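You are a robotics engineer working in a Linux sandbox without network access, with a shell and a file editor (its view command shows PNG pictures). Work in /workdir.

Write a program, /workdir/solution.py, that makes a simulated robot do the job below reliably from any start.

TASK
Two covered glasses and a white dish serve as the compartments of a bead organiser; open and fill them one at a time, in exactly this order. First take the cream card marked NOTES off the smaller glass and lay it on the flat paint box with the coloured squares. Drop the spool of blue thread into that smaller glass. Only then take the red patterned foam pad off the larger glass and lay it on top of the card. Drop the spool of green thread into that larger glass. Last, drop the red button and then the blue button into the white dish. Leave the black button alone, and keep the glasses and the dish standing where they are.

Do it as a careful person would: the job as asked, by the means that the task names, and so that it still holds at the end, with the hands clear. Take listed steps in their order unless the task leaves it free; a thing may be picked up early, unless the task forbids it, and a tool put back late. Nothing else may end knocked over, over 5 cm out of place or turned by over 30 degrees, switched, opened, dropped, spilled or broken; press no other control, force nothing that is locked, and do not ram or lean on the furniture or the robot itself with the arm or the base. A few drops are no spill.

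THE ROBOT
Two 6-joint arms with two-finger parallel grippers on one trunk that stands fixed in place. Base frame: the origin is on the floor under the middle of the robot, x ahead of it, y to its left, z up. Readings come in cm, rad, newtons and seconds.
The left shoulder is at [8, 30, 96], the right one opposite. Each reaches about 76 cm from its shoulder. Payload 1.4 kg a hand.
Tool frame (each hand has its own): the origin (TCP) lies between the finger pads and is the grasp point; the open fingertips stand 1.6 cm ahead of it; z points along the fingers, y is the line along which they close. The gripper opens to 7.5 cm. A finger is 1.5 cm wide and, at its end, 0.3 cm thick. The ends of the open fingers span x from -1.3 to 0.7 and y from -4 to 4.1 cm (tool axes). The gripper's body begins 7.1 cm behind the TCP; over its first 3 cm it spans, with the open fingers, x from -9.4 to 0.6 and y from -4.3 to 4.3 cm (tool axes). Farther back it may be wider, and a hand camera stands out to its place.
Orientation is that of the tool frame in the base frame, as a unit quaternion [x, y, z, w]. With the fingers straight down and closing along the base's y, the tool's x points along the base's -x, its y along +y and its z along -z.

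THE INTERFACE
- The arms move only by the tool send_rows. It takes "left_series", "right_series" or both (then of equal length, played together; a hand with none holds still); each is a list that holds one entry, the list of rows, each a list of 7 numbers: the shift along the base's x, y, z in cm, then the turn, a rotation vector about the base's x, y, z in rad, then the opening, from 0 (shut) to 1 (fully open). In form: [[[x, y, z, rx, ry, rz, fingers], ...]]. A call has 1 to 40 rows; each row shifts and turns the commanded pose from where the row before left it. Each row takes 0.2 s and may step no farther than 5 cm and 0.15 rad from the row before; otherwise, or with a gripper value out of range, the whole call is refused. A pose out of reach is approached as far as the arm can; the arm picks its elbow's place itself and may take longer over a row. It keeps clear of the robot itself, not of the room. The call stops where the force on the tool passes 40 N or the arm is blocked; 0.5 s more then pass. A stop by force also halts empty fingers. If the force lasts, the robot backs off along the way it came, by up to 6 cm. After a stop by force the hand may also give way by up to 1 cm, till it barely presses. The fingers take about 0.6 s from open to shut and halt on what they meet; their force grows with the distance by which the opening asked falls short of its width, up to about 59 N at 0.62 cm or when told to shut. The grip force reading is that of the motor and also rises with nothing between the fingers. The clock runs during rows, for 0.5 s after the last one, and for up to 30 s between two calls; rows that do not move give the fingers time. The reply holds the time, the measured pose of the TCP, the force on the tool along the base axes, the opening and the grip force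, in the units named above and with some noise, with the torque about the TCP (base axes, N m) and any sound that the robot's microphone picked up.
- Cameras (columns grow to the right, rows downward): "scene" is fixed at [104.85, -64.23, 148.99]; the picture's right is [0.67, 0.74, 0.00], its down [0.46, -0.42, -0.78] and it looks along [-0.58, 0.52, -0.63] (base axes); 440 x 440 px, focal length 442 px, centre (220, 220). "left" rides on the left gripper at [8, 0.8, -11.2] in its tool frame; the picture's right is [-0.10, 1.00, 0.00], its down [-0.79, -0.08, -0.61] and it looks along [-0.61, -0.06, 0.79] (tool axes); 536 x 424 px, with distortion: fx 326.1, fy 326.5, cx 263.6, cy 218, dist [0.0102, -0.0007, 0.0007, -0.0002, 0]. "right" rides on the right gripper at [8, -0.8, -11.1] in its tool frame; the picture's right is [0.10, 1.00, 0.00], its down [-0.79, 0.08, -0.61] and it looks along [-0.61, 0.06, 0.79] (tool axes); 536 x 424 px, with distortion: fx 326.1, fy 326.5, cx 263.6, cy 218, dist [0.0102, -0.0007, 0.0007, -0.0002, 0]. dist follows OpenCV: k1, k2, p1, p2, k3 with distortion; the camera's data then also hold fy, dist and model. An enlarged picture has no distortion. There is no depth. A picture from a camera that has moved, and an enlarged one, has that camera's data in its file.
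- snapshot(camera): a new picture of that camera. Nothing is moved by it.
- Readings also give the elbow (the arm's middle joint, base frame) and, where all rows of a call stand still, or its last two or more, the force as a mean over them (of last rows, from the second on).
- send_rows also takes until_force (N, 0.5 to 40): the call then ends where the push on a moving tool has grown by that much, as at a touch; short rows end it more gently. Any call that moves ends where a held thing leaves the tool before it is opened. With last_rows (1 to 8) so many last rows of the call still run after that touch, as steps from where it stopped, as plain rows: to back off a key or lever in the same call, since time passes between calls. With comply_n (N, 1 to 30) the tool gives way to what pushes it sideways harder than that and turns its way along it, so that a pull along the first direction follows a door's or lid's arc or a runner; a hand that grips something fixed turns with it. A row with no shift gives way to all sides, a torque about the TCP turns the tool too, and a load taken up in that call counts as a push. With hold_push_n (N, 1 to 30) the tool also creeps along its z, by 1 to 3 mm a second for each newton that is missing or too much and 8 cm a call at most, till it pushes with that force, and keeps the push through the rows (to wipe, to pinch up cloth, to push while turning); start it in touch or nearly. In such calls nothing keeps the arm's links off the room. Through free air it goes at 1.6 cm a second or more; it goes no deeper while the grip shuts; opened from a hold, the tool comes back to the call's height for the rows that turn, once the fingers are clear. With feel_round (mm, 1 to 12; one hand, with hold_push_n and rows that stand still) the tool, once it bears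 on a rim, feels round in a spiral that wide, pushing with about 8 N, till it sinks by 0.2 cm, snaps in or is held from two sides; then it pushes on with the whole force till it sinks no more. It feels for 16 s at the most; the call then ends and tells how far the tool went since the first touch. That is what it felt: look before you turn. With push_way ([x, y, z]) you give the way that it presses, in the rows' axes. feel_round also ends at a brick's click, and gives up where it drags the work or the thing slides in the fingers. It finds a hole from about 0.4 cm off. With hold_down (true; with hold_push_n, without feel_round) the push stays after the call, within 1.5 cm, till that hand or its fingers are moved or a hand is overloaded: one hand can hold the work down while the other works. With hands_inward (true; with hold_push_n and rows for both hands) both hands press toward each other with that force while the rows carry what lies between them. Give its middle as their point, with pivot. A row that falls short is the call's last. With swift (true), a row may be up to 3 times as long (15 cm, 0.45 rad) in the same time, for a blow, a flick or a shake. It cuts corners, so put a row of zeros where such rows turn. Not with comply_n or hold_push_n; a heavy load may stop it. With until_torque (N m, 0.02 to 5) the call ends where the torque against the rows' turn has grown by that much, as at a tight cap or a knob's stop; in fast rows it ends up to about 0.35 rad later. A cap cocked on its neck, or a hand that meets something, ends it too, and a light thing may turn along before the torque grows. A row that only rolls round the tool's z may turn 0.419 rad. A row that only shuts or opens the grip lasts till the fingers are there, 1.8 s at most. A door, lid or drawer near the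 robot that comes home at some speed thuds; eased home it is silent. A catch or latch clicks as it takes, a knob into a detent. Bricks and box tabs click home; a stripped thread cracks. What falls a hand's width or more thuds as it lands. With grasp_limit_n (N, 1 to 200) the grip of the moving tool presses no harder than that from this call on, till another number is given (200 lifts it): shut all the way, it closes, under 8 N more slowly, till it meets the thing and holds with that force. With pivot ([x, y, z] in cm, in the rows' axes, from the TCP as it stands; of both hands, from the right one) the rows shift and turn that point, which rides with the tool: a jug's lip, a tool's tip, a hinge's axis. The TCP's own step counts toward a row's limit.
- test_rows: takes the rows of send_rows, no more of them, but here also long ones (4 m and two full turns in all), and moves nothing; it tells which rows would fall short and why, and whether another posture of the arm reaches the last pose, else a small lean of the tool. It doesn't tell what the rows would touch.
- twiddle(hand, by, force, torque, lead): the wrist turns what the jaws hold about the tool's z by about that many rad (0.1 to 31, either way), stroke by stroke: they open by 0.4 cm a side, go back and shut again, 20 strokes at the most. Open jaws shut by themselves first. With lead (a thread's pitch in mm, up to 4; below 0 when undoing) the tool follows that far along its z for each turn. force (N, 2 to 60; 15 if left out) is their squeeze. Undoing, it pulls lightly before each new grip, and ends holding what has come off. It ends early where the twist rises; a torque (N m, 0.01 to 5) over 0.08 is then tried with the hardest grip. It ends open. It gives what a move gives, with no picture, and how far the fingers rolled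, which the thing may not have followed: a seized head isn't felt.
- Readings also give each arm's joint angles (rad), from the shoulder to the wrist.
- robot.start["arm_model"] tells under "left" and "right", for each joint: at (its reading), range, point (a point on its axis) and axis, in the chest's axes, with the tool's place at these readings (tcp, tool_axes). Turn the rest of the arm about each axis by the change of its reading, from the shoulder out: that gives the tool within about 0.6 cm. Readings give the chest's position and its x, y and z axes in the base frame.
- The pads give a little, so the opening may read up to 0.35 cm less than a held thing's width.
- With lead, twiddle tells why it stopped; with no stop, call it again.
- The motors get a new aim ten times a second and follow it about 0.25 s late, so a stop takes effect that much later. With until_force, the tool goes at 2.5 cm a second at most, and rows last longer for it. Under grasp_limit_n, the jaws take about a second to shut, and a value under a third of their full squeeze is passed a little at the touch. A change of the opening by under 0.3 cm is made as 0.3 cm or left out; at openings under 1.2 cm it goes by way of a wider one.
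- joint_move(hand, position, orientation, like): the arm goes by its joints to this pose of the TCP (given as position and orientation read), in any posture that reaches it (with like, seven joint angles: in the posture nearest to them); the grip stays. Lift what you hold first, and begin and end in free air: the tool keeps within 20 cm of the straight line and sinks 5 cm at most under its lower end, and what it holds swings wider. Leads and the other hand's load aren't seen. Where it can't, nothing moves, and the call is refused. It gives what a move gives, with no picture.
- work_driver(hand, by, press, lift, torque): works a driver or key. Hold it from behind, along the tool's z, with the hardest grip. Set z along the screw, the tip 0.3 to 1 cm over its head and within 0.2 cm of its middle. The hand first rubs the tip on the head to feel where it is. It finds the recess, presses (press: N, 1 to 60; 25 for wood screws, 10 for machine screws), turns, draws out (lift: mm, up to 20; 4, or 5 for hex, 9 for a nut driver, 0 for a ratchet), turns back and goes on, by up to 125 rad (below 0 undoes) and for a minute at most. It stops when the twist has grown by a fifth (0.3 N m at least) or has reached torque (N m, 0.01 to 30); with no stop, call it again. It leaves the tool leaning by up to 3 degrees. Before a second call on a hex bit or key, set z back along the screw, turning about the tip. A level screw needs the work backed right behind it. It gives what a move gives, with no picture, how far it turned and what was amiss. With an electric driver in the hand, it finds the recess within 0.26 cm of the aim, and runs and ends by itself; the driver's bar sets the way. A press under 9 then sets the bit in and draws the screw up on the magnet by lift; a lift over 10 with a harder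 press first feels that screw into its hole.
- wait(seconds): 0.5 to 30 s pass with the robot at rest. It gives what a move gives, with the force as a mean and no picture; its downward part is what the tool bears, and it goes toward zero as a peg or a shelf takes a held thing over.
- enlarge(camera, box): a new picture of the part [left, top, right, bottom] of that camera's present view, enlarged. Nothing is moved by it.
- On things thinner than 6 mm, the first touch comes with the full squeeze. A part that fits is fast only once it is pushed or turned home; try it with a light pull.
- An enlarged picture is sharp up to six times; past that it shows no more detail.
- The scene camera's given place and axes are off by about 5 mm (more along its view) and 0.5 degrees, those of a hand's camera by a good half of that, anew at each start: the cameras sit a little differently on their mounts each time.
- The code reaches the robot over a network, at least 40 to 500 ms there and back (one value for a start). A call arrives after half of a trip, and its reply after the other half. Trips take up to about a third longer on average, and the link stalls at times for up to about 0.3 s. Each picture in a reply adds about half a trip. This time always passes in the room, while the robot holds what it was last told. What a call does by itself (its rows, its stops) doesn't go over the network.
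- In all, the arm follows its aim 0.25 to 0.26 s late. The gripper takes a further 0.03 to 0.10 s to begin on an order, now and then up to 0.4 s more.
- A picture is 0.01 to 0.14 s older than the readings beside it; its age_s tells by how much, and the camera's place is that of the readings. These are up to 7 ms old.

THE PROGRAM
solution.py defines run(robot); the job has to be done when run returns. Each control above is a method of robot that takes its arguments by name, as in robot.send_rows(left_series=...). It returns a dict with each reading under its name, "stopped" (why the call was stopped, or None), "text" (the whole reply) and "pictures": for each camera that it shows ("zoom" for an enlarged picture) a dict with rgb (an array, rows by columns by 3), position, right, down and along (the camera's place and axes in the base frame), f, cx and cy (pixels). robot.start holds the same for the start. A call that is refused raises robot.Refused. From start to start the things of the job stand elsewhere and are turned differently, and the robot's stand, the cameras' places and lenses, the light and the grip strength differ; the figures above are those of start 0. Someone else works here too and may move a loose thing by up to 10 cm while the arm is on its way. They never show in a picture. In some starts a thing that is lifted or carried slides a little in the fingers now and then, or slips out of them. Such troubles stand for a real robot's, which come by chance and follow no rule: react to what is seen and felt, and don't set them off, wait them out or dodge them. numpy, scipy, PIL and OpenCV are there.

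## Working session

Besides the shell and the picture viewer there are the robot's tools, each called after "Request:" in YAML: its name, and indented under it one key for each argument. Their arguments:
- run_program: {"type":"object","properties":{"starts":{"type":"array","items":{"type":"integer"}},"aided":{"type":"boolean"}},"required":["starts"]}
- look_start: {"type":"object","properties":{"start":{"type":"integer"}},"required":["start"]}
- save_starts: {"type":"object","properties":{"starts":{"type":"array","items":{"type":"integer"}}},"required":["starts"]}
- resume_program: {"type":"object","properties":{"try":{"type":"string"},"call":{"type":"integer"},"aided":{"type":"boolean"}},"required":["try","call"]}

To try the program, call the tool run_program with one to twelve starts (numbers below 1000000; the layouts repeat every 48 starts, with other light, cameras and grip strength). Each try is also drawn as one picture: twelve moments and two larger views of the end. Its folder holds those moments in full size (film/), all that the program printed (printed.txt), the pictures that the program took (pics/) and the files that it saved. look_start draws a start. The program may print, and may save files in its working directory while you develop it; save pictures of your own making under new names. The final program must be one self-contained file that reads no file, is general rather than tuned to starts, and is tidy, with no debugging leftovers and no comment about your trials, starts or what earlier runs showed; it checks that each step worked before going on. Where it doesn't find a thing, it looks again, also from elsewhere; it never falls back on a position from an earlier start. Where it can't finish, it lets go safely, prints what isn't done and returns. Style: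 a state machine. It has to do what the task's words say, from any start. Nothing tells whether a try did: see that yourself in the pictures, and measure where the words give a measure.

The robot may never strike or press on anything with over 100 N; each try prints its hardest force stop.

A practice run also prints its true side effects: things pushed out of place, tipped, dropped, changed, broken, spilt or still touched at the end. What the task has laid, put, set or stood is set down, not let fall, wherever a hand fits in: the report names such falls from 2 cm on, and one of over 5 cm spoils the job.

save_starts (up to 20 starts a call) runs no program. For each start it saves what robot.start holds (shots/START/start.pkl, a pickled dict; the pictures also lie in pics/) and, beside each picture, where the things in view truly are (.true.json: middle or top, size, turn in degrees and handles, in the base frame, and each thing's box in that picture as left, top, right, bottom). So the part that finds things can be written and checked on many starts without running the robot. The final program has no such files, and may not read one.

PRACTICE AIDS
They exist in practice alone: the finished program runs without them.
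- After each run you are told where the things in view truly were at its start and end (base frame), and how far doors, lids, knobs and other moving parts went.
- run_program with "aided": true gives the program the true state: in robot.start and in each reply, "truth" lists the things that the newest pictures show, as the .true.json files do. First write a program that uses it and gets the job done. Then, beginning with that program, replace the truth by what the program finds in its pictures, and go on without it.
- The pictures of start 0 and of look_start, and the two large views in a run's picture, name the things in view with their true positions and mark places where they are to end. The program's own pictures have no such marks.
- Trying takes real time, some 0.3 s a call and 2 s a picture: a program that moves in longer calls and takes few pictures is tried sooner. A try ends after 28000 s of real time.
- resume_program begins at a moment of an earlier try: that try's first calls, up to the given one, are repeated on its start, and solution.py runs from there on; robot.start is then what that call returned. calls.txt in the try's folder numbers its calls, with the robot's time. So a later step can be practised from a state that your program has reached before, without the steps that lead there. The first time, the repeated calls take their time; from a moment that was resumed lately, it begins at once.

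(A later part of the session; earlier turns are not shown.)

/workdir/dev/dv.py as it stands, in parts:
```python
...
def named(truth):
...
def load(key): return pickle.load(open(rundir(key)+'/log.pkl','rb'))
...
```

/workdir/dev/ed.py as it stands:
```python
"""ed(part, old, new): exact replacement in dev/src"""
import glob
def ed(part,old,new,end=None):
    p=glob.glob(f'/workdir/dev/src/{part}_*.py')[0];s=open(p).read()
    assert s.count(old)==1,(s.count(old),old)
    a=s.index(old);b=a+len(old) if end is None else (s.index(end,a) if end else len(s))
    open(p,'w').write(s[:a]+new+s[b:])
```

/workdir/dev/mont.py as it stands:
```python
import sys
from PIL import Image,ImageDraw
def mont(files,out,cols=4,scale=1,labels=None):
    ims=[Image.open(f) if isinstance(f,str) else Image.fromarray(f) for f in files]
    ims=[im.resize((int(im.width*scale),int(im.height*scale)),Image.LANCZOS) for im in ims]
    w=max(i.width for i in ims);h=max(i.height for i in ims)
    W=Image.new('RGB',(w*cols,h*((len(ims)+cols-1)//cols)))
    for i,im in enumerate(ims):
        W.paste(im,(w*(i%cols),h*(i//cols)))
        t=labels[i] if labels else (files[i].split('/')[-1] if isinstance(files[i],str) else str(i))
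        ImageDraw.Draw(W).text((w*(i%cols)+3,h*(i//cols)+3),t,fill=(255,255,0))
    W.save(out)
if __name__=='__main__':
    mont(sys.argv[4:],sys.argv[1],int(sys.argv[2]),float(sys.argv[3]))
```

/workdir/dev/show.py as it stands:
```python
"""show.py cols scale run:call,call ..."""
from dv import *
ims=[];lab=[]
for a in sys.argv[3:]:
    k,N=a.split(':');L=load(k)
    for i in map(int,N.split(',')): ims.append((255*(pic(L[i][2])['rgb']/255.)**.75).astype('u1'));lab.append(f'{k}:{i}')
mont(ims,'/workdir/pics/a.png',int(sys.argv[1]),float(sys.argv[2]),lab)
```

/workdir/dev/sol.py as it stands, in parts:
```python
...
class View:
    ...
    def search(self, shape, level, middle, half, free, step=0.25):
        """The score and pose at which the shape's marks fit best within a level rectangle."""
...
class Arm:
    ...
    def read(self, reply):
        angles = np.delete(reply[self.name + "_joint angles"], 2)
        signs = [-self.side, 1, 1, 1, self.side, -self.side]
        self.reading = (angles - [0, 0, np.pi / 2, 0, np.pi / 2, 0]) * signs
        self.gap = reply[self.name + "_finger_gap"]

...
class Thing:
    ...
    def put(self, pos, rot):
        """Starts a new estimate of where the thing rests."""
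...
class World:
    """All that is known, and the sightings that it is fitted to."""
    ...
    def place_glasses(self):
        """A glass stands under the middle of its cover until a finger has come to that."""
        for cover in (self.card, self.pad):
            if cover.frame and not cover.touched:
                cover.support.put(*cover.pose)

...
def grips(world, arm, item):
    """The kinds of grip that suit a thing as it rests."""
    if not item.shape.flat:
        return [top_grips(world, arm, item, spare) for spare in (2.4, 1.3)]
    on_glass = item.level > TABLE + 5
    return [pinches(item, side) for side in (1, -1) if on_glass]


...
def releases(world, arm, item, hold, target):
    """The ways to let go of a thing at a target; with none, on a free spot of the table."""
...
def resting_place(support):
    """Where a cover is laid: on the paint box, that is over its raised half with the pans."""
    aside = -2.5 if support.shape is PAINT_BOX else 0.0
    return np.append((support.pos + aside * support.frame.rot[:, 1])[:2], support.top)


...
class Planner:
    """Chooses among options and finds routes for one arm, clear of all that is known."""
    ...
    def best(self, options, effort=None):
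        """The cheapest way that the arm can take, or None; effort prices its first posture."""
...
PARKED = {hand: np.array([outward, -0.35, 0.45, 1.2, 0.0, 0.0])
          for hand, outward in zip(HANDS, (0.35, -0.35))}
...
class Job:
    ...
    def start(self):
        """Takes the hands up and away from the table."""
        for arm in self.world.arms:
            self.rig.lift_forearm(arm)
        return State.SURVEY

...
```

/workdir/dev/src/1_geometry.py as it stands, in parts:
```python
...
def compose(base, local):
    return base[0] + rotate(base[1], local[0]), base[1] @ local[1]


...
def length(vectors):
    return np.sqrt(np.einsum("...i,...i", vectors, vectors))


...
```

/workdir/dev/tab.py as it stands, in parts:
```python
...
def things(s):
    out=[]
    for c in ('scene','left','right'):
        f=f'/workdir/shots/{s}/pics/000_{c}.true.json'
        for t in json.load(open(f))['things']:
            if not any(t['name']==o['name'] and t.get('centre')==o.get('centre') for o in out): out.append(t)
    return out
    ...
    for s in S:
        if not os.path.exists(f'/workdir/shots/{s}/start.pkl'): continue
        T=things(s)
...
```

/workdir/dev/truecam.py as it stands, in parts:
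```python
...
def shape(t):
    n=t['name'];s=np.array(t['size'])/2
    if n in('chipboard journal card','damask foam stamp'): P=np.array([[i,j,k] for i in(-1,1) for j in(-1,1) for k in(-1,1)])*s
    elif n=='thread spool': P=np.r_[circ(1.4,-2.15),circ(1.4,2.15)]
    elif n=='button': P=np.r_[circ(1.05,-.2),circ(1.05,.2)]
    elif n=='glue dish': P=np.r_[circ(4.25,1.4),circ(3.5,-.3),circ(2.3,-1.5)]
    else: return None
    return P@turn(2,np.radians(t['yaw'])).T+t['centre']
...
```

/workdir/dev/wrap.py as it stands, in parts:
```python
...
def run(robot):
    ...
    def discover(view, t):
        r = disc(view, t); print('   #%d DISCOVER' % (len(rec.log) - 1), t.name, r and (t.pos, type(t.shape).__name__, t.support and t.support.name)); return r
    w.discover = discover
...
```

Request:
run_program:
  starts: [1,5,13,25,43,2,15,17,19,35,37,47]

```text
start 1: the program ran to its end; ended at 437 s after 180 calls; force stops 0; side effects: none; picture: runs/010_start1/film.png
truly, at the start (base frame, cm): chipboard journal card middle [42.8, 19.5, 88.1], turned 155.0 degrees; paint box middle [52.6, 2.3, 80.8], turned -168.0 degrees; thread spool middle [60.1, 18.3, 82.1], turned -93.0 degrees; glass of colour wash middle [42.8, 19.5, 84.0], turned 65.0 degrees; damask foam stamp middle [45.5, -18.7, 89.6], turned 105.0 degrees; thread spool middle [41.2, -28.6, 82.1], turned 82.0 degrees; rinse glass middle [45.5, -18.7, 84.6], turned 105.0 degrees; button middle [54.1, -41.6, 80.2], turned -25.0 degrees; glue dish middle [58.9, -30.0, 81.5], turned 162.0 degrees; button middle [47.5, -10.7, 80.2], turned 73.0 degrees; button middle [59.0, 38.8, 80.2], turned -90.0 degrees; sienna brayer middle [77.5, -9.0, 81.3], turned -89.0 degrees; bottom tea-dyed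 page middle [81.0, -33.5, 80.0], its own corners [[66.7, -23.2, 80.0], [67.4, -44.8, 80.1], [95.3, -43.8, 80.0], [94.6, -22.2, 80.0]], 100% lying open; spare black brayer middle [76.8, -54.0, 81.3], turned -87.0 degrees; middle tea-dyed page middle [81.3, -33.9, 80.1], its own corners [[67.4, -23.0, 80.0], [67.3, -44.6, 80.1], [95.2, -44.8, 80.0], [95.3, -23.2, 80.1]], 100% lying open; top tea-dyed page middle [81.6, -34.3, 80.1], its own corners [[68.2, -22.8, 80.1], [67.1, -44.4, 80.1], [95.0, -45.8, 80.1], [96.1, -24.2, 80.1]], 100% lying open
truly, at the end (base frame, cm): chipboard journal card middle [52.4, 5.2, 81.7], turned 151.0 degrees; paint box middle [52.5, 2.3, 80.8], turned -168.0 degrees; thread spool middle [43.0, 19.7, 83.3], turned -115.0 degrees; glass of colour wash middle [42.8, 19.5, 84.0], turned 65.0 degrees; damask foam stamp middle [52.2, 5.6, 82.2], turned 85.0 degrees; thread spool middle [47.0, -18.1, 83.3], turned 107.0 degrees; rinse glass middle [45.5, -18.7, 84.6], turned 105.0 degrees; button middle [58.8, -31.0, 81.0], turned -17.0 degrees; glue dish middle [58.9, -30.0, 81.5], turned 162.0 degrees; button middle [58.9, -29.0, 81.2], turned 20.0 degrees; button middle [59.0, 38.8, 80.2], turned -90.0 degrees
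truly, parts that move: sienna brayer roller turns from 0 (shut) to 360 (open) degrees: 0 at the start, 0 to 0 on the way, 0 at the end; spare black brayer roller turns from 0 (shut) to 360 (open) degrees: 0 at the start, 0 to 0 on the way, 0 at the end

start 5: the program ran to its end; ended at 360 s after 166 calls; force stops 0; side effects: none; picture: runs/010_start5/film.png
truly, at the start (base frame, cm): chipboard journal card middle [43.9, 46.3, 88.1], turned 144.0 degrees; paint box middle [48.1, 23.8, 80.8], turned -117.0 degrees; thread spool middle [57.9, 49.5, 82.1], turned -86.0 degrees; glass of colour wash middle [43.9, 46.3, 84.0], turned 54.0 degrees; damask foam stamp middle [43.0, -0.1, 89.6], turned -49.0 degrees; thread spool middle [48.0, -16.0, 82.1], turned -168.0 degrees; rinse glass middle [43.0, -0.1, 84.6], turned -49.0 degrees; button middle [40.6, -24.7, 80.2], turned -70.0 degrees; glue dish middle [57.1, -13.1, 81.5], turned -12.0 degrees; button middle [40.2, 7.0, 80.2], turned -84.0 degrees; button middle [59.0, 62.4, 80.2], turned -90.0 degrees; spare black brayer middle [76.8, -49.0, 81.3], turned -87.0 degrees; bottom tea-dyed page middle [81.0, -28.5, 80.0], its own corners [[66.7, -18.2, 80.0], [67.4, -39.8, 80.1], [95.3, -38.8, 80.0], [94.6, -17.2, 80.0]], 100% lying open; middle tea-dyed page middle [81.3, -28.9, 80.1], its own corners [[67.4, -18.0, 80.0], [67.3, -39.6, 80.1], [95.2, -39.8, 80.0], [95.3, -18.2, 80.1]], 100% lying open; top tea-dyed page middle [81.6, -29.3, 80.1], its own corners [[68.2, -17.8, 80.1], [67.1, -39.4, 80.1], [95.0, -40.8, 80.1], [96.1, -19.2, 80.1]], 100% lying open; sienna brayer middle [77.5, -4.0, 81.3], turned -89.0 degrees
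truly, at the end (base frame, cm): chipboard journal card middle [46.4, 24.2, 81.7], turned 146.0 degrees; paint box middle [48.1, 23.8, 80.8], turned -117.0 degrees; thread spool middle [44.1, 46.4, 83.3], turned -78.0 degrees; glass of colour wash middle [43.9, 46.3, 84.0], turned 54.0 degrees; damask foam stamp middle [45.5, 24.0, 82.2], turned -76.0 degrees; thread spool middle [43.6, 0.6, 83.3], turned -154.0 degrees; rinse glass middle [43.0, -0.1, 84.6], turned -49.0 degrees; button middle [56.7, -13.8, 81.0], turned -167.0 degrees; glue dish middle [57.1, -13.1, 81.5], turned -12.0 degrees; button middle [56.8, -12.0, 81.2], turned 37.0 degrees
truly, parts that move: sienna brayer roller turns from 0 (shut) to 360 (open) degrees: 0 at the start, 0 to 0 on the way, 0 at the end

start 13: the program ran to its end; ended at 455 s after 186 calls; force stops 0; side effects: none; picture: runs/010_start13/film.png
truly, at the start (base frame, cm): chipboard journal card middle [55.1, 27.7, 88.1], turned 76.0 degrees; paint box middle [67.2, 7.8, 80.8], turned 13.0 degrees; thread spool middle [67.3, 33.2, 82.1], turned -65.0 degrees; glass of colour wash middle [55.1, 27.7, 84.0], turned -15.0 degrees; damask foam stamp middle [50.2, -13.0, 89.6], turned 145.0 degrees; thread spool middle [63.5, -20.0, 82.1], turned 3.0 degrees; rinse glass middle [50.2, -13.0, 84.6], turned 145.0 degrees; button middle [51.4, -30.0, 80.2], turned 39.0 degrees; glue dish middle [63.4, -34.9, 81.5], turned -13.0 degrees; button middle [64.6, -4.4, 80.2], turned -79.0 degrees
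truly, at the end (base frame, cm): chipboard journal card middle [68.3, 5.5, 81.6], turned 12.0 degrees; paint box middle [67.0, 7.8, 80.8], turned 13.0 degrees; thread spool middle [54.0, 28.2, 83.3], turned -72.0 degrees; glass of colour wash middle [55.1, 27.7, 84.0], turned -15.0 degrees; damask foam stamp middle [68.7, 5.4, 82.1], turned 131.0 degrees; thread spool middle [50.6, -14.0, 83.7], turned 17.0 degrees; rinse glass middle [50.2, -13.0, 84.6], turned 145.0 degrees; button middle [63.7, -36.0, 81.0], turned 4.0 degrees; glue dish middle [63.4, -34.9, 81.5], turned -13.0 degrees; button middle [63.2, -34.0, 81.2], turned -34.0 degrees
truly, parts that move: spare black brayer roller turns from 0 (shut) to 360 (open) degrees: 0 at the start, 0 to 0 on the way, 0 at the end; sienna brayer roller turns from 0 (shut) to 360 (open) degrees: 0 at the start, 0 to 0 on the way, 0 at the end

start 25: the program ran to its end; ended at 376 s after 180 calls; force stops 0; side effects: none; picture: runs/010_start25/film.png
truly, at the start (base frame, cm): chipboard journal card middle [52.1, 13.5, 88.1], turned -26.0 degrees; paint box middle [66.6, -0.9, 80.8], turned -84.0 degrees; thread spool middle [66.2, 32.3, 82.1], turned -173.0 degrees; glass of colour wash middle [52.1, 13.5, 84.0], turned -116.0 degrees; damask foam stamp middle [67.1, -17.8, 89.6], turned 116.0 degrees; thread spool middle [48.2, -19.3, 82.1], turned -148.0 degrees; rinse glass middle [67.1, -17.8, 84.6], turned 116.0 degrees; button middle [51.2, -47.5, 80.2], turned -122.0 degrees; glue dish middle [64.8, -40.9, 81.5], turned 42.0 degrees; button middle [50.1, 4.4, 80.2], turned 43.0 degrees; button middle [69.0, 38.2, 80.2], turned -90.0 degrees
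truly, at the end (base frame, cm): chipboard journal card middle [63.9, -1.5, 81.7], turned -67.0 degrees; paint box middle [66.6, -0.9, 80.8], turned -84.0 degrees; thread spool middle [52.1, 13.4, 83.3], turned 165.0 degrees; glass of colour wash middle [52.1, 13.5, 84.0], turned -116.0 degrees; damask foam stamp middle [64.0, -1.1, 82.2], turned 141.0 degrees; rinse glass middle [67.1, -17.8, 84.6], turned 116.0 degrees; button middle [64.6, -42.1, 81.0], turned -150.0 degrees; glue dish middle [64.8, -40.9, 81.5], turned 41.0 degrees; button middle [65.0, -39.9, 81.0], turned 65.0 degrees
truly, parts that move: sienna brayer roller turns from 0 (shut) to 360 (open) degrees: 0 at the start, 0 to 0 on the way, 0 at the end

start 43: the program ran to its end; ended at 400 s after 183 calls; force stops 0; side effects: none; picture: runs/010_start43/film.png
truly, at the start (base frame, cm): chipboard journal card middle [51.3, 46.8, 88.1], turned 155.0 degrees; paint box middle [56.9, 23.0, 80.8], turned 12.0 degrees; thread spool middle [49.4, 55.9, 82.1], turned -2.0 degrees; glass of colour wash middle [51.3, 46.8, 84.0], turned 65.0 degrees; damask foam stamp middle [53.5, 6.4, 89.6], turned 91.0 degrees; thread spool middle [45.2, -7.3, 82.1], turned 155.0 degrees; rinse glass middle [53.5, 6.4, 84.6], turned 91.0 degrees; button middle [43.5, -1.8, 80.2], turned -32.0 degrees; glue dish middle [64.0, -7.3, 81.5], turned 136.0 degrees; button middle [44.5, 7.1, 80.2], turned 176.0 degrees; button middle [64.0, 60.5, 80.2], turned -90.0 degrees; sienna brayer middle [82.5, -14.0, 81.3], turned -89.0 degrees
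truly, at the end (base frame, cm): chipboard journal card middle [57.9, 19.8, 81.7], turned 177.0 degrees; paint box middle [56.9, 23.0, 80.8], turned 12.0 degrees; thread spool middle [51.4, 47.5, 83.3], turned -34.0 degrees; glass of colour wash middle [51.3, 46.8, 84.0], turned 65.0 degrees; damask foam stamp middle [58.0, 19.5, 82.2], turned 83.0 degrees; thread spool middle [53.6, 6.5, 83.3], turned 178.0 degrees; rinse glass middle [53.5, 6.4, 84.6], turned 91.0 degrees; button middle [64.8, -8.6, 81.0], turned -9.0 degrees; glue dish middle [64.0, -7.3, 81.5], turned 136.0 degrees; button middle [64.4, -6.2, 81.0], turned -61.0 degrees
truly, parts that move: sienna brayer roller turns from 0 (shut) to 360 (open) degrees: 0 at the start, 0 to 0 on the way, 0 at the end

start 2: the program ran to its end; ended at 488 s after 191 calls; force stops 0; side effects: journal card was dropped, not set down; chipboard journal card was let fall 9 cm into its place; picture: runs/010_start2/film.png
truly, at the start (base frame, cm): chipboard journal card middle [41.1, 18.7, 88.1], turned 60.0 degrees; paint box middle [43.4, 4.4, 80.8], turned -1.0 degrees; thread spool middle [55.6, 18.8, 82.1], turned -159.0 degrees; glass of colour wash middle [41.1, 18.7, 84.0], turned -30.0 degrees; damask foam stamp middle [35.3, -11.1, 89.6], turned -151.0 degrees; thread spool middle [38.4, -24.2, 82.1], turned 58.0 degrees; rinse glass middle [35.3, -11.1, 84.6], turned -151.0 degrees; button middle [37.2, -36.6, 80.2], turned -106.0 degrees; glue dish middle [54.4, -28.7, 81.5], turned -86.0 degrees; button middle [36.0, -4.1, 80.2], turned -90.0 degrees; button middle [54.0, 38.9, 80.2], turned -90.0 degrees; bottom tea-dyed page middle [76.0, -28.5, 80.0], its own corners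 [[61.7, -18.2, 80.0], [62.4, -39.8, 80.1], [90.3, -38.8, 80.0], [89.6, -17.2, 80.0]], 100% lying open; middle tea-dyed page middle [76.3, -28.9, 80.1], its own corners [[62.4, -18.0, 80.0], [62.3, -39.6, 80.1], [90.2, -39.8, 80.0], [90.3, -18.2, 80.1]], 100% lying open; top tea-dyed page middle [76.6, -29.3, 80.1], its own corners [[63.2, -17.8, 80.1], [62.1, -39.4, 80.1], [90.0, -40.8, 80.1], [91.1, -19.2, 80.1]], 100% lying open; sienna brayer middle [72.5, -4.0, 81.3], turned -89.0 degrees
truly, at the end (base frame, cm): chipboard journal card middle [49.2, 25.2, 80.1], turned 55.0 degrees; paint box middle [43.4, 4.4, 80.8], turned -1.0 degrees; thread spool middle [41.8, 18.9, 83.3], turned 170.0 degrees; glass of colour wash middle [41.1, 18.7, 84.0], turned -30.0 degrees; damask foam stamp middle [49.3, 25.9, 80.6], turned -157.0 degrees; thread spool middle [35.2, -11.2, 83.3], turned 73.0 degrees; rinse glass middle [35.3, -11.1, 84.6], turned -151.0 degrees; button middle [54.4, -29.4, 81.0], turned -1.0 degrees; glue dish middle [54.4, -28.7, 81.5], turned -87.0 degrees; button middle [54.3, -27.6, 81.2], turned 149.0 degrees; button middle [54.0, 38.9, 80.2], turned -90.0 degrees
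truly, parts that move: spare black brayer roller turns from 0 (shut) to 360 (open) degrees: 0 at the start, 0 to 0 on the way, 0 at the end; sienna brayer roller turns from 0 (shut) to 360 (open) degrees: 0 at the start, 0 to 0 on the way, 0 at the end

start 15: the program ran to its end; ended at 188 s after 86 calls; force stops 0; side effects: none; picture: runs/010_start15/film.png
truly, at the start (base frame, cm): chipboard journal card middle [54.3, 31.6, 88.1], turned 122.0 degrees; paint box middle [57.1, 15.0, 80.8], turned -85.0 degrees; thread spool middle [53.6, 63.6, 82.1], turned 129.0 degrees; glass of colour wash middle [54.3, 31.6, 84.0], turned 32.0 degrees; damask foam stamp middle [39.4, 11.3, 89.6], turned 93.0 degrees; thread spool middle [40.8, 2.9, 82.1], turned -148.0 degrees; rinse glass middle [39.4, 11.3, 84.6], turned 93.0 degrees; button middle [46.0, -21.8, 80.2], turned -139.0 degrees; glue dish middle [55.6, -1.1, 81.5], turned -92.0 degrees; button middle [40.7, 17.0, 80.2], turned 58.0 degrees; button middle [59.0, 65.7, 80.2], turned -90.0 degrees; sienna brayer middle [77.5, -9.0, 81.3], turned -89.0 degrees; spare black brayer middle [76.8, -54.0, 81.3], turned -87.0 degrees; top tea-dyed page middle [81.6, -34.3, 80.1], its own corners [[68.2, -22.8, 80.1], [67.1, -44.4, 80.1], [95.0, -45.8, 80.1], [96.1, -24.2, 80.1]], 100% lying open
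truly, at the end (base frame, cm): chipboard journal card middle [54.4, 31.5, 88.1], turned 121.0 degrees; paint box middle [57.1, 15.0, 80.8], turned -85.0 degrees; thread spool middle [53.6, 63.6, 82.1], turned 129.0 degrees; glass of colour wash middle [54.3, 31.6, 84.0], turned 32.0 degrees; damask foam stamp middle [39.4, 11.3, 89.6], turned 93.0 degrees; thread spool middle [40.8, 2.9, 82.1], turned -148.0 degrees; rinse glass middle [39.4, 11.3, 84.6], turned 93.0 degrees; button middle [46.0, -21.8, 80.2], turned -139.0 degrees; glue dish middle [55.6, -1.1, 81.5], turned -92.0 degrees; button middle [40.7, 17.0, 80.2], turned 58.0 degrees
truly, parts that move: sienna brayer roller turns from 0 (shut) to 360 (open) degrees: 0 at the start, 0 to 0 on the way, 0 at the end

start 17: the program ran to its end; ended at 368 s after 177 calls; force stops 0; side effects: none; picture: runs/010_start17/film.png
truly, at the start (base frame, cm): chipboard journal card middle [40.0, 45.6, 88.1], turned 170.0 degrees; paint box middle [53.7, 31.0, 80.8], turned 9.0 degrees; thread spool middle [59.6, 52.9, 82.1], turned 142.0 degrees; glass of colour wash middle [40.0, 45.6, 84.0], turned 80.0 degrees; damask foam stamp middle [43.8, 9.6, 89.6], turned 171.0 degrees; thread spool middle [50.8, -6.7, 82.1], turned -103.0 degrees; rinse glass middle [43.8, 9.6, 84.6], turned 171.0 degrees; button middle [49.5, -15.5, 80.2], turned -179.0 degrees; glue dish middle [56.5, 2.7, 81.5], turned -118.0 degrees; button middle [39.7, 26.9, 80.2], turned 65.0 degrees; spare black brayer middle [76.8, -49.0, 81.3], turned -87.0 degrees; button middle [59.0, 72.0, 80.2], turned -90.0 degrees; bottom tea-dyed page middle [81.0, -28.5, 80.0], its own corners [[66.7, -18.2, 80.0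], [67.4, -39.8, 80.1], [95.3, -38.8, 80.0], [94.6, -17.2, 80.0]], 100% lying open; middle tea-dyed page middle [81.3, -28.9, 80.1], its own corners [[67.4, -18.0, 80.0], [67.3, -39.6, 80.1], [95.2, -39.8, 80.0], [95.3, -18.2, 80.1]], 100% lying open; top tea-dyed page middle [81.6, -29.3, 80.1], its own corners [[68.2, -17.8, 80.1], [67.1, -39.4, 80.1], [95.0, -40.8, 80.1], [96.1, -19.2, 80.1]], 100% lying open; sienna brayer middle [77.5, -4.0, 81.3], turned -89.0 degrees
truly, at the end (base frame, cm): chipboard journal card middle [54.6, 28.3, 81.7], turned 180.0 degrees; paint box middle [53.7, 31.0, 80.8], turned 9.0 degrees; thread spool middle [39.1, 46.4, 83.3], turned 131.0 degrees; glass of colour wash middle [40.0, 45.6, 84.0], turned 80.0 degrees; damask foam stamp middle [55.1, 27.9, 82.2], turned -110.0 degrees; thread spool middle [43.7, 10.0, 83.3], turned -105.0 degrees; rinse glass middle [43.8, 9.6, 84.6], turned 171.0 degrees; button middle [56.7, 1.8, 81.0], turned -163.0 degrees; glue dish middle [56.5, 2.7, 81.5], turned -118.0 degrees; button middle [56.8, 3.6, 81.2], turned 78.0 degrees
truly, parts that move: sienna brayer roller turns from 0 (shut) to 360 (open) degrees: 0 at the start, 0 to 0 on the way, 0 at the end

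start 19: the program ran to its end; ended at 351 s after 159 calls; force stops 0; side effects: none; picture: runs/010_start19/film.png
truly, at the start (base frame, cm): chipboard journal card middle [52.8, 15.5, 88.1], turned -105.0 degrees; paint box middle [47.5, -0.4, 80.8], turned 23.0 degrees; thread spool middle [57.0, 29.1, 82.1], turned -108.0 degrees; glass of colour wash middle [52.8, 15.5, 84.0], turned 165.0 degrees; damask foam stamp middle [41.0, -26.6, 89.6], turned 86.0 degrees; thread spool middle [47.7, -34.5, 82.1], turned -12.0 degrees; rinse glass middle [41.0, -26.6, 84.6], turned 86.0 degrees; button middle [38.8, -40.3, 80.2], turned -35.0 degrees; glue dish middle [59.8, -36.3, 81.5], turned -172.0 degrees; button middle [40.4, -18.7, 80.2], turned -22.0 degrees; button middle [59.0, 36.8, 80.2], turned -90.0 degrees
truly, at the end (base frame, cm): chipboard journal card middle [48.7, -2.7, 81.6], turned -157.0 degrees; paint box middle [47.5, -0.4, 80.8], turned 23.0 degrees; thread spool middle [52.4, 15.6, 83.3], turned -131.0 degrees; glass of colour wash middle [52.8, 15.5, 84.0], turned 165.0 degrees; damask foam stamp middle [49.3, -2.7, 82.1], turned 108.0 degrees; thread spool middle [41.2, -26.6, 83.3], turned -8.0 degrees; rinse glass middle [41.0, -26.6, 84.6], turned 86.0 degrees; button middle [59.6, -37.3, 81.0], turned -80.0 degrees; glue dish middle [59.8, -36.3, 81.5], turned -172.0 degrees; button middle [59.8, -35.1, 81.0], turned 92.0 degrees; button middle [59.0, 36.8, 80.2], turned -90.0 degrees
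truly, parts that move: sienna brayer roller turns from 0 (shut) to 360 (open) degrees: 0 at the start, 0 to 0 on the way, 0 at the end; spare black brayer roller turns from 0 (shut) to 360 (open) degrees: 0 at the start, 0 to 0 on the way, 0 at the end

start 35: the program ran to its end; ended at 417 s after 181 calls; force stops 0; side effects: none; picture: runs/010_start35/film.png
truly, at the start (base frame, cm): chipboard journal card middle [65.7, 41.8, 88.1], turned 93.0 degrees; paint box middle [58.2, 18.3, 80.8], turned 56.0 degrees; thread spool middle [49.3, 36.8, 82.1], turned 43.0 degrees; glass of colour wash middle [65.7, 41.8, 84.0], turned 3.0 degrees; damask foam stamp middle [47.0, -2.5, 89.6], turned -51.0 degrees; thread spool middle [63.6, -14.2, 82.1], turned -82.0 degrees; rinse glass middle [47.0, -2.5, 84.6], turned -51.0 degrees; button middle [57.2, -25.8, 80.2], turned 31.0 degrees; glue dish middle [65.3, -26.7, 81.5], turned 75.0 degrees; button middle [42.9, 6.7, 80.2], turned 13.0 degrees; button middle [64.0, 55.9, 80.2], turned -90.0 degrees
truly, at the end (base frame, cm): chipboard journal card middle [60.7, 17.1, 81.7], turned 38.0 degrees; paint box middle [58.2, 18.3, 80.8], turned 56.0 degrees; thread spool middle [65.8, 42.0, 82.6], turned 84.0 degrees; glass of colour wash middle [65.7, 41.8, 84.0], turned 3.0 degrees; damask foam stamp middle [61.5, 16.7, 82.2], turned -59.0 degrees; thread spool middle [47.1, -2.3, 83.3], turned -53.0 degrees; rinse glass middle [47.0, -2.5, 84.6], turned -50.0 degrees; button middle [65.2, -27.8, 81.0], turned -82.0 degrees; glue dish middle [65.3, -26.7, 81.5], turned 75.0 degrees; button middle [65.2, -25.5, 81.0], turned -146.0 degrees
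truly, parts that move: spare black brayer roller turns from 0 (shut) to 360 (open) degrees: 0 at the start, 0 to 0 on the way, 0 at the end; sienna brayer roller turns from 0 (shut) to 360 (open) degrees: 0 at the start, 0 to 0 on the way, 0 at the end

start 37: the program ran to its end; ended at 298 s after 122 calls; force stops 0; side effects: none; picture: runs/010_start37/film.png
truly, at the start (base frame, cm): chipboard journal card middle [54.5, 57.8, 88.1], turned 140.0 degrees; paint box middle [51.5, 35.3, 80.8], turned 82.0 degrees; thread spool middle [44.3, 70.6, 82.1], turned 63.0 degrees; glass of colour wash middle [54.5, 57.8, 84.0], turned 50.0 degrees; damask foam stamp middle [39.4, 16.6, 89.6], turned 108.0 degrees; thread spool middle [55.8, 8.6, 82.1], turned -28.0 degrees; rinse glass middle [39.4, 16.6, 84.6], turned 108.0 degrees; button middle [43.9, -11.7, 80.2], turned 180.0 degrees; glue dish middle [49.6, -4.6, 81.5], turned -180.0 degrees; button middle [36.1, 43.2, 80.2], turned 138.0 degrees; spare black brayer middle [71.8, -49.0, 81.3], turned -87.0 degrees; bottom tea-dyed page middle [76.0, -28.5, 80.0], its own corners [[61.7, -18.2, 80.0], [62.4, -39.8, 80.1], [90.3, -38.8, 80.0], [89.6, -17.2, 80.0]], 100% lying open; middle tea-dyed page middle [76.3, -28.9, 80.1], its own corners [[62.4, -18.0, 80.0], [62.3, -39.6, 80.1], [90.2, -39.8, 80.0], [90.3, -18.2, 80.1]], 100% lying open; top tea-dyed page middle [76.6, -29.3, 80.1], its own corners [[63.2, -17.8, 80.1], [62.1, -39.4, 80.1], [90.0, -40.8, 80.1], [91.1, -19.2, 80.1]], 100% lying open; sienna brayer middle [72.5, -4.0, 81.3], turned -89.0 degrees; spare black brayer roller middle [79.8, -48.6, 81.6], turned to 0.0 degrees (shut 0.0, open 360.0)
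truly, at the end (base frame, cm): chipboard journal card middle [54.5, 34.4, 81.7], turned 122.0 degrees; paint box middle [51.5, 35.3, 80.8], turned 81.0 degrees; thread spool middle [52.2, 76.8, 82.1], turned 76.0 degrees; glass of colour wash middle [54.5, 57.8, 84.0], turned 50.0 degrees; damask foam stamp middle [39.4, 16.6, 89.6], turned 108.0 degrees; thread spool middle [55.8, 8.6, 82.1], turned -28.0 degrees; rinse glass middle [39.4, 16.6, 84.6], turned 108.0 degrees; button middle [43.9, -11.7, 80.2], turned 180.0 degrees; glue dish middle [49.6, -4.6, 81.5], turned -180.0 degrees; button middle [36.1, 43.2, 80.2], turned 138.0 degrees
truly, parts that move: spare black brayer roller turns from 0 (shut) to 360 (open) degrees: 0 at the start, 0 to 0 on the way, 0 at the end; sienna brayer roller turns from 0 (shut) to 360 (open) degrees: 0 at the start, 0 to 0 on the way, 0 at the end

start 47: the program ran to its end; ended at 398 s after 171 calls; force stops 0; side effects: none; picture: runs/010_start47/film.png
truly, at the start (base frame, cm): chipboard journal card middle [54.4, 51.1, 88.1], turned -133.0 degrees; paint box middle [56.4, 24.3, 80.8], turned 180.0 degrees; thread spool middle [45.5, 50.3, 82.1], turned 154.0 degrees; glass of colour wash middle [54.4, 51.1, 84.0], turned 137.0 degrees; damask foam stamp middle [58.0, 8.1, 89.6], turned 53.0 degrees; thread spool middle [44.9, -18.3, 82.1], turned 169.0 degrees; rinse glass middle [58.0, 8.1, 84.6], turned 53.0 degrees; button middle [50.5, -27.4, 80.2], turned -121.0 degrees; glue dish middle [65.4, -8.0, 81.5], turned -75.0 degrees; button middle [45.2, 21.9, 80.2], turned 15.0 degrees; button middle [64.0, 58.8, 80.2], turned -90.0 degrees
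truly, at the end (base frame, cm): chipboard journal card middle [56.8, 26.9, 81.6], turned 179.0 degrees; paint box middle [56.4, 24.3, 80.8], turned 180.0 degrees; thread spool middle [54.5, 51.7, 83.3], turned 65.0 degrees; glass of colour wash middle [54.4, 51.1, 84.0], turned 137.0 degrees; damask foam stamp middle [56.7, 27.0, 82.2], turned 88.0 degrees; thread spool middle [57.8, 8.6, 83.3], turned -156.0 degrees; rinse glass middle [58.0, 8.1, 84.6], turned 54.0 degrees; button middle [65.7, -8.7, 81.0], turned -113.0 degrees; glue dish middle [65.4, -8.0, 81.5], turned -75.0 degrees; button middle [64.9, -7.2, 81.2], turned 10.0 degrees
truly, parts that move: sienna brayer roller turns from 0 (shut) to 360 (open) degrees: 0 at the start, 0 to 0 on the way, 0 at the end
```

```bash
cd /workdir
cat > dev/sum.py <<'EOF'
"""sum.py 010: one block per try with its setbacks"""
import sys,glob,re
for d in sorted(glob.glob(f'/workdir/runs/{sys.argv[1]}_start*'),key=lambda d:int(d.split('start')[-1])):
    L=[l for l in open(d+'/printed.txt').read().split('\n') if l];out=[];n=''
    for l in L:
        m=re.search(r'#\d+',l);n=m.group() if m else n
        if re.search('Setback|Not done|Error|END',l): out.append(n+' '+l[:110])
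        elif 'MOVED' in l: out.append(n+' '+l[l.index('MOVED'):][:110])
        elif 'DISCOVER' in l and 'False' not in l: out.append(l.strip()[:110])
        elif 'stopped' in l or 'sound' in l or 'thud' in l: out.append(l.strip()[:130])
    print(d.split('_')[-1],'| '.join(out[:14]+out[14:][-1:]))
EOF
python dev/sum.py 010
```

```text
start1 #58 MOVED card [0.85 0.76 0.06]| #88 Setback in CARRY: the card is not seen where it was| #106 MOVED green spool [-1.69 -9.84  0.  ]| #106 Setback in GRASP: the green spool has moved| #179 END t=436 calls 181 cpu 27
start2 #44 Setback in GRASP: the fingers missed the card| #50 DISCOVER card (array([41.01,  7.94, 81.6 ]), 'Shape', 'paint box')| #52 MOVED card [-0.08 -0.27  0.1 ]| #57 Setback in GRASP: the blue spool is not seen where it was| #61 MOVED blue spool [6.7  0.86 0.04]| #90 Setback in CARRY: the card is not seen where it was| #93 DISCOVER card (array([49.27, 25.51, 80.  ]), 'Shape', None)| #141 Setback in APPROACH: the blue button is not seen where it was| #162 DISCOVER blue button (array([ 48.3 , -12.32,  80.  ]), 'Shape', None)| #190 END t=487 calls 192 cpu 36
start5 #91 MOVED card [ 0.9  -1.1   0.11]| #165 END t=360 calls 167 cpu 25
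start13 #51 Setback in CARRY: the paint box is not seen where it was| #64 MOVED card [ 1.31 -0.14 -0.  ]| #67 MOVED blue spool [ 1.16 -0.1   0.  ]| #71 Setback in GRASP: the blue spool is not seen where it was| #75 MOVED blue spool [-1.05  0.17 -0.  ]| #80 MOVED blue spool [ 1.14  0.23 -0.  ] MOVED black button [1.27 0.35 0.  ]| #80 Setback in GRASP: the blue spool has moved| #185 END t=455 calls 187 cpu 25
start15 #38 Setback in PLAN: neither hand has a way to move the card| #41 Setback in PLAN: neither hand has a way to move the card| #44 Setback in PLAN: neither hand has a way to move the card| #47 Setback in PLAN: neither hand has a way to move the card| #60 Setback in CARRY: the hand has no way to put the card down there| #61 Setback in CARRY: the hand has no way to put the card down there| #62 Setback in CARRY: the hand has no way to put the card down there| #63 Setback in CARRY: the hand has no way to put the card down there| #64 Setback in CARRY: the hand has no way to put the card down there| #65 Setback in CARRY: the hand has no way to put the card down there| #66 Setback in CARRY: the hand has no way to put the card down there| #67 Setback in CARRY: the hand has no way to put the card down there| #68 Setback in CARRY: the hand has no way to put the card down there| #69 Setback in CARRY: the hand has no way to put the card down there| #85 END t=188 calls 87 cpu 15
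start17 #49 MOVED paint box [-0.12 -0.01 -0.03]| #59 MOVED card [ 1.13 -0.11  0.08]| #64 Setback in GRASP: the blue spool is not seen where it was| #70 MOVED blue spool [-2.47 -9.47  0.02]| #109 MOVED foam pad [ 1.   -0.24 -0.07]| #176 END t=368 calls 178 cpu 25
start19 #96 MOVED foam pad [ 1.03 -0.11 -0.  ]| #158 END t=351 calls 160 cpu 24
start25 #92 MOVED card [ 0.09  0.17 -0.28]| #112 Setback in CARRY: the larger glass is not seen where it was| #179 END t=376 calls 181 cpu 19
start35 #50 Setback in CARRY: the paint box is not seen where it was| #63 MOVED card [1.37 0.32 0.09]| #98 MOVED foam pad [ 1.1  -0.09 -0.11]| #103 Setback in GRASP: the green spool is not seen where it was| #180 END t=417 calls 182 cpu 21
start37 #60 MOVED card [ 0.79 -0.96  0.02]| #65 MOVED blue spool [8.01 6.14 0.02]| #65 Setback in GRASP: the blue spool has moved| #67 Setback in PLAN: neither hand has a way to move the blue spool| #70 Setback in PLAN: neither hand has a way to move the blue spool| #73 Setback in PLAN: neither hand has a way to move the blue spool| #76 Setback in PLAN: neither hand has a way to move the blue spool| #79 Setback in PLAN: neither hand has a way to move the blue spool| #82 Setback in PLAN: neither hand has a way to move the blue spool| #85 Setback in PLAN: neither hand has a way to move the blue spool| #88 Setback in PLAN: neither hand has a way to move the blue spool| #91 Setback in PLAN: neither hand has a way to move the blue spool| #94 Setback in PLAN: neither hand has a way to move the blue spool| #97 Setback in PLAN: neither hand has a way to move the blue spool| #121 END t=297 calls 123 cpu 14
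start43 #48 Setback in CARRY: the paint box is not seen where it was| #62 MOVED card [ 1.08 -0.67 -0.01]| #93 Setback in CARRY: the card is not seen where it was| #98 MOVED card [-0.32 -0.72  0.43]| #108 MOVED foam pad [ 1.08  0.14 -0.07]| #182 END t=400 calls 184 cpu 22
start47 #58 MOVED card [ 1.03 -0.04 -0.05]| #170 END t=398 calls 172 cpu 19
```

```bash
cd /workdir/dev && grep -v '^$' ../runs/010_start2/printed.txt | head -32 | cut -c1-260; python show.py 3 1 010_start2:36,48,50,52,90,93 2>&1 | tail -1; sed -n 33,46p ../runs/010_start2/calls.txt | cut -c1-100
```

```text
#0 t=0 START card left [30.64 29.94 88.41] gap 7.5 0.1
#2 t=4 SURVEY card left [36.69 29.83 96.48] gap 7.5 0.1
    {'foam pad': ([35.0, -11.1], 7), 'card': ([40.9, 18.8], 7), 'paint box': ([43.2, 4.4], 10), 'white dish': ([54.1, -29.0], 5), 'blue spool': ([55.4, 18.9], 7), 'green spool': ([38.1, -24.4], 7), 'red button': ([36.9, -36.9], 6), 'blue button': ([35.8, -4.1]
    [ 0.74  0.11 -0.31] [-0.25 -0.55  0.37  2.26  0.81 -1.02] [-0.22 -0.25  0.35]
    [-1.62 -0.13 -0.03] [-0.76  0.25 -0.76 -1.98  1.56 -0.47] [-0.06  0.06 -0.07]
#38 t=88 LOCATE card left [32.71  1.98 95.18] gap 7.5 0.1
#38 t=88 PLAN card left [32.71  1.98 95.18] gap 7.5 0.1
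#39 t=98 APPROACH card left [25.58 37.11 99.82] gap 7.5 0.1
   #41 saw ['card', 'blue spool', 'blue button'] corr [-0.04  0.01 -0.13]
#41 t=103 GRASP card left [32.95 12.88 98.03] gap 3.4 0.0
   #42 glide err [-0.17  0.02 -0.12] tilt 30 F [0.5, -1.7, 1.6] gap 3.4
   #43 glide err [-0.13  0.   -0.04] tilt 30 F [0.8, -2.8, -1.6] gap 3.4
   #44 glide err [-0.05 -0.    0.05] tilt 30 F [-0.4, -0.8, -2.3] gap 3.4
Setback in GRASP: the fingers missed the card
#45 t=116 RECOVER card left [37.36 16.13 93.53] gap 0.0 28.6
   #47 glide err [-0.03  0.03  0.01] tilt 30 F [0.0, 3.7, 1.1] gap 3.4
   #48 glide err [-0.01 -0.09  0.03] tilt 30 F [1.4, 1.2, -2.6] gap 3.4
#48 t=124 LOCATE card left [33.15 12.73 98.16] gap 3.4 0.1
   #50 saw ['paint box', 'blue spool', 'blue button'] corr [-0.09 -0.03 -0.  ]
   #50 DISCOVER card (array([41.01,  7.94, 81.6 ]), 'Shape', 'paint box')
   #50 saw ['card', 'blue spool', 'blue button', 'smaller glass'] corr [-0.   -0.01  0.03]
#50 t=128 VERIFY card left [ 30.05  20.55 108.47] gap 7.48 0.0
   #52 saw ['card', 'blue button'] corr [ 0.1   0.16 -0.01] MOVED card [-0.08 -0.27  0.1 ]
#52 t=132 LOCATE blue spool left [38.17  4.34 93.96] gap 7.48 0.1
#52 t=132 PLAN blue spool left [38.17  4.34 93.96] gap 7.48 0.1
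#53 t=139 APPROACH blue spool left [25.46 37.   99.72] gap 7.48 0.0
   #55 saw ['blue spool'] corr [0.01 0.12 0.06]
#55 t=144 GRASP blue spool left [55.21 18.62 92.14] gap 5.17 0.2
   #56 glide err [-0.04  0.03  0.1 ] tilt 86 F [-7.9, 2.0, -0.8] gap 5.17
   #57 saw [] corr [0. 0. 0.]
Setback in GRASP: the blue spool is not seen where it was
#57 t=148 RECOVER blue spool left [55.24 18.59 87.26] gap 5.17 0.1
IndexError: list index out of range
33 80.5 s send_rows
34 80.8 s snapshot
35 83.9 s send_rows
36 84.2 s snapshot
37 87.8 s send_rows
38 88.1 s snapshot
39 97.8 s send_rows
40 103.0 s send_rows
41 103.4 s snapshot
42 107.6 s send_rows
43 110.2 s send_rows
44 112.9 s send_rows
45 115.6 s send_rows
46 117.2 s send_rows
```

```bash
cd /workdir/dev && python show.py 3 1 010_start2:41,50,52; ls ../runs/010_start2/film
```

```text
00_0s.png
01_31s.png
02_61s.png
03_98s.png
04_117s.png
05_148s.png
06_178s.png
07_230s.png
08_273s.png
09_344s.png
10_405s.png
11_488s.png
```

View /workdir/pics/a.png

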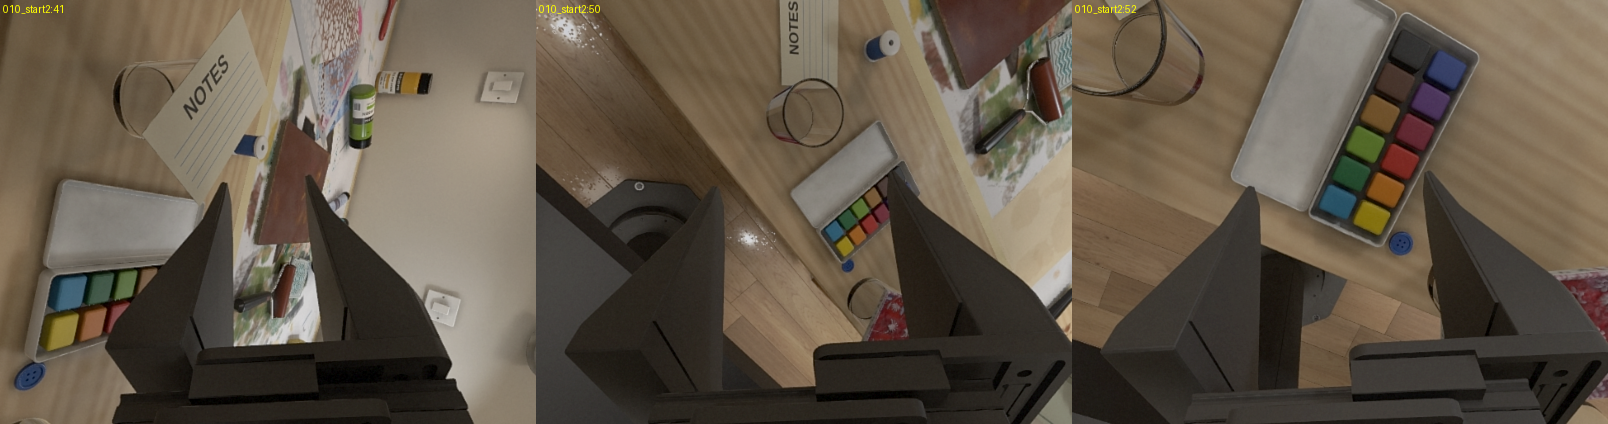

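```bash
cd /workdir/dev && grep -h -A3 "GRASP card\|GRASP foam" ../runs/0{09,10}*/printed.txt | grep -A1 GRASP | grep -o "GRASP [a-z]*\|tilt [0-9-]*" | paste - - | sort | uniq -c
cat > lay.py <<'EOF'
from dv import *
from tab import things
def layout(s):
    T=things(s)
    if s<11: T+=[t for t in things(s+48) if not any(t['name']==o['name'] and length(np.subtract(t['centre'],o['centre']))<3 for o in T)]
    tr=named(T)
    B=sorted([t for t in T if t['name']=='button'],key=lambda t:t['centre'][1])
    if len(B)==2 and 'card' in tr and B[1]['centre'][1]<tr['card'][0][1]:
        for n,t in zip(('red button','blue button'),B): tr[n]=(np.r_[t['centre'][:2],80],np.eye(3))
    return tr
def make(s,rng=None):
    w=World(pickle.load(open(f'/workdir/shots/{s}/start.pkl','rb')));tr=layout(s)
    for t in w.things:
        if t.name in tr: t.put(*tr[t.name])
    w.place_glasses()
    for a in w.arms:
        if rng is not None: a.shift.value=rng.normal(0,a.shift.spread);a.bend.value=rng.normal(0,a.bend.spread)
        a.reading=PARKED[a.name]
    return w,[(w.card,w.box),(w.spools['blue'],w.small_glass),(w.pad,w.card),(w.spools['green'],w.large_glass),(w.buttons['red'],w.dish),(w.buttons['blue'],w.dish)]
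def choices(w,item,dest):
    C=[]
    for a in w.arms:
        P=Planner(w,a)
        for o in grips(w,a,item):
            g=P.best(o);r=g and P.best(releases(w,a,item,g.hold,dest))
            if r: C.append((g.cost+r.cost,a,P,g,r))
    return sorted(C,key=lambda x:x[0])
def ang(st): return np.degrees(np.arcsin(-st.rot[2,2]))
EOF
cat > t7.py <<'EOF'
"""cover plans on the saved layouts: t7.py seed starts"""
from lay import *
seed=int(sys.argv[1]);out=[]
for s in list(map(int,sys.argv[2:])) or range(48):
    if s==29: continue
    w,steps=make(s,np.random.default_rng(seed*100+s) if seed else None);line=[]
    for item,dest in steps[:3]:
        if not(item.frame and dest.frame): line.append('?');continue
        if not item.shape.flat: item.frame=None;continue
        C=choices(w,item,dest);item.touched=True
        if not C: line.append('FAIL');item.support=dest;item.put(resting_place(dest),dest.frame.rot);continue
        c,a,P,g,r=C[0];p,R=compose((r.stages[1].pos,r.stages[1].rot),g.hold)
        line.append('%s%d %.0f/%.0f t%.0f,%.0f'%(a.name[0],len(C),g.cost,r.cost,ang(g.stages[2]),ang(r.stages[1])))
        item.support=dest;item.put(resting_place(dest),R)
    out.append('%2d '%s+' '.join('%-17s'%x for x in line))
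for i in range(0,len(out),3): print(' || '.join(out[i:i+3]))
EOF
ulimit -v 3000000; timeout 550 python t7.py 0
```

```text
      2 GRASP card	tilt -0
      7 GRASP card	tilt 18
      9 GRASP card	tilt 24
      1 GRASP card	tilt 30
      1 GRASP card	tilt 6
     14 GRASP foam	tilt 18
      3 GRASP foam	tilt 24
 0 l4 5/5 t6,21      r4 5/4 t18,21     ||  1 l4 7/6 t24,16     r4 5/5 t18,16     ||  2 l3 6/7 t30,27     l3 6/5 t12,27    
 3 r4 5/5 t18,27     r4 5/5 t18,21     ||  4 l4 5/6 t30,16     l4 6/4 t18,16     ||  5 l2 4/7 t24,21     r4 5/6 t18,12    
 6 l3 6/5 t24,21     l4 6/4 t18,12     ||  7 l1 4/8 t18,16     l2 6/6 t24,12     ||  8 l4 6/5 t6,12      l4 6/4 t18,12    
 9 l2 4/6 t18,27     l4 5/6 t18,21     || 10 l4 5/4 t24,16     r4 5/5 t18,12     || 11 l2 6/5 t24,21     l3 5/4 t18,16    
12 l3 5/5 t24,16     l4 6/4 t18,16     || 13 l4 6/4 t24,12     r4 5/6 t18,21     || 14 l2 5/5 t24,27     l4 6/4 t18,16    
15 r1 10/11 t18,21   l4 6/7 t24,12     || 16 l3 4/5 t18,21     l4 6/5 t6,16      || 17 l2 5/5 t24,21     l3 5/5 t18,21    
18 l4 5/7 t24,16     r4 5/5 t18,16     || 19 r4 4/5 t18,21     r4 6/4 t24,21     || 20 l4 6/4 t18,16     r4 6/6 t30,27    
21 r4 6/4 t18,16     r4 5/4 t18,12     || 22 l2 5/5 t30,21     l4 6/6 t24,21     || 23 r4 4/5 t6,16      l4 6/4 t18,12    
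24 r4 6/4 t-0,21     r4 5/4 t18,16     || 25 l4 5/7 t24,12     r4 5/4 t18,12     || 26 l4 5/5 t24,21     l4 6/4 t18,16    
27 l4 5/5 t24,27     r4 5/5 t18,12     || 28 l4 4/5 t24,21     l4 6/4 t18,21     || 30 r4 5/5 t18,27     r4 6/4 t18,16    
31 l4 5/5 t24,16     l4 6/5 t18,16     || 32 l2 5/5 t24,21     l3 6/7 t18,16     || 33 l2 4/7 t18,16     l4 6/4 t18,16    
34 l4 7/7 t24,27     l4 6/5 t18,21     || 35 l2 6/4 t-0,16     l4 6/4 t18,16     || 36 l4 6/4 t24,16     l4 6/4 t6,12     
37 l2 5/6 t18,16     l2 6/6 t24,21     || 38 r4 4/6 t18,21     r4 5/5 t18,16     || 39 l4 6/4 t24,16     r4 5/6 t18,12    
40 l4 6/5 t24,21     l4 6/4 t18,12     || 41 l4 5/5 t6,21      l4 5/5 t18,21     || 42 r4 4/4 t18,16     r4 5/4 t18,12    
43 l2 4/5 t18,16     l3 6/4 t18,16     || 44 l2 6/6 t24,21     l4 6/6 t24,21     || 45 l4 4/4 t18,16     l4 6/4 t6,12     
46 l4 4/7 t18,16     r4 5/5 t18,16     || 47 l2 4/4 t18,16     l4 5/4 t18,12    
```

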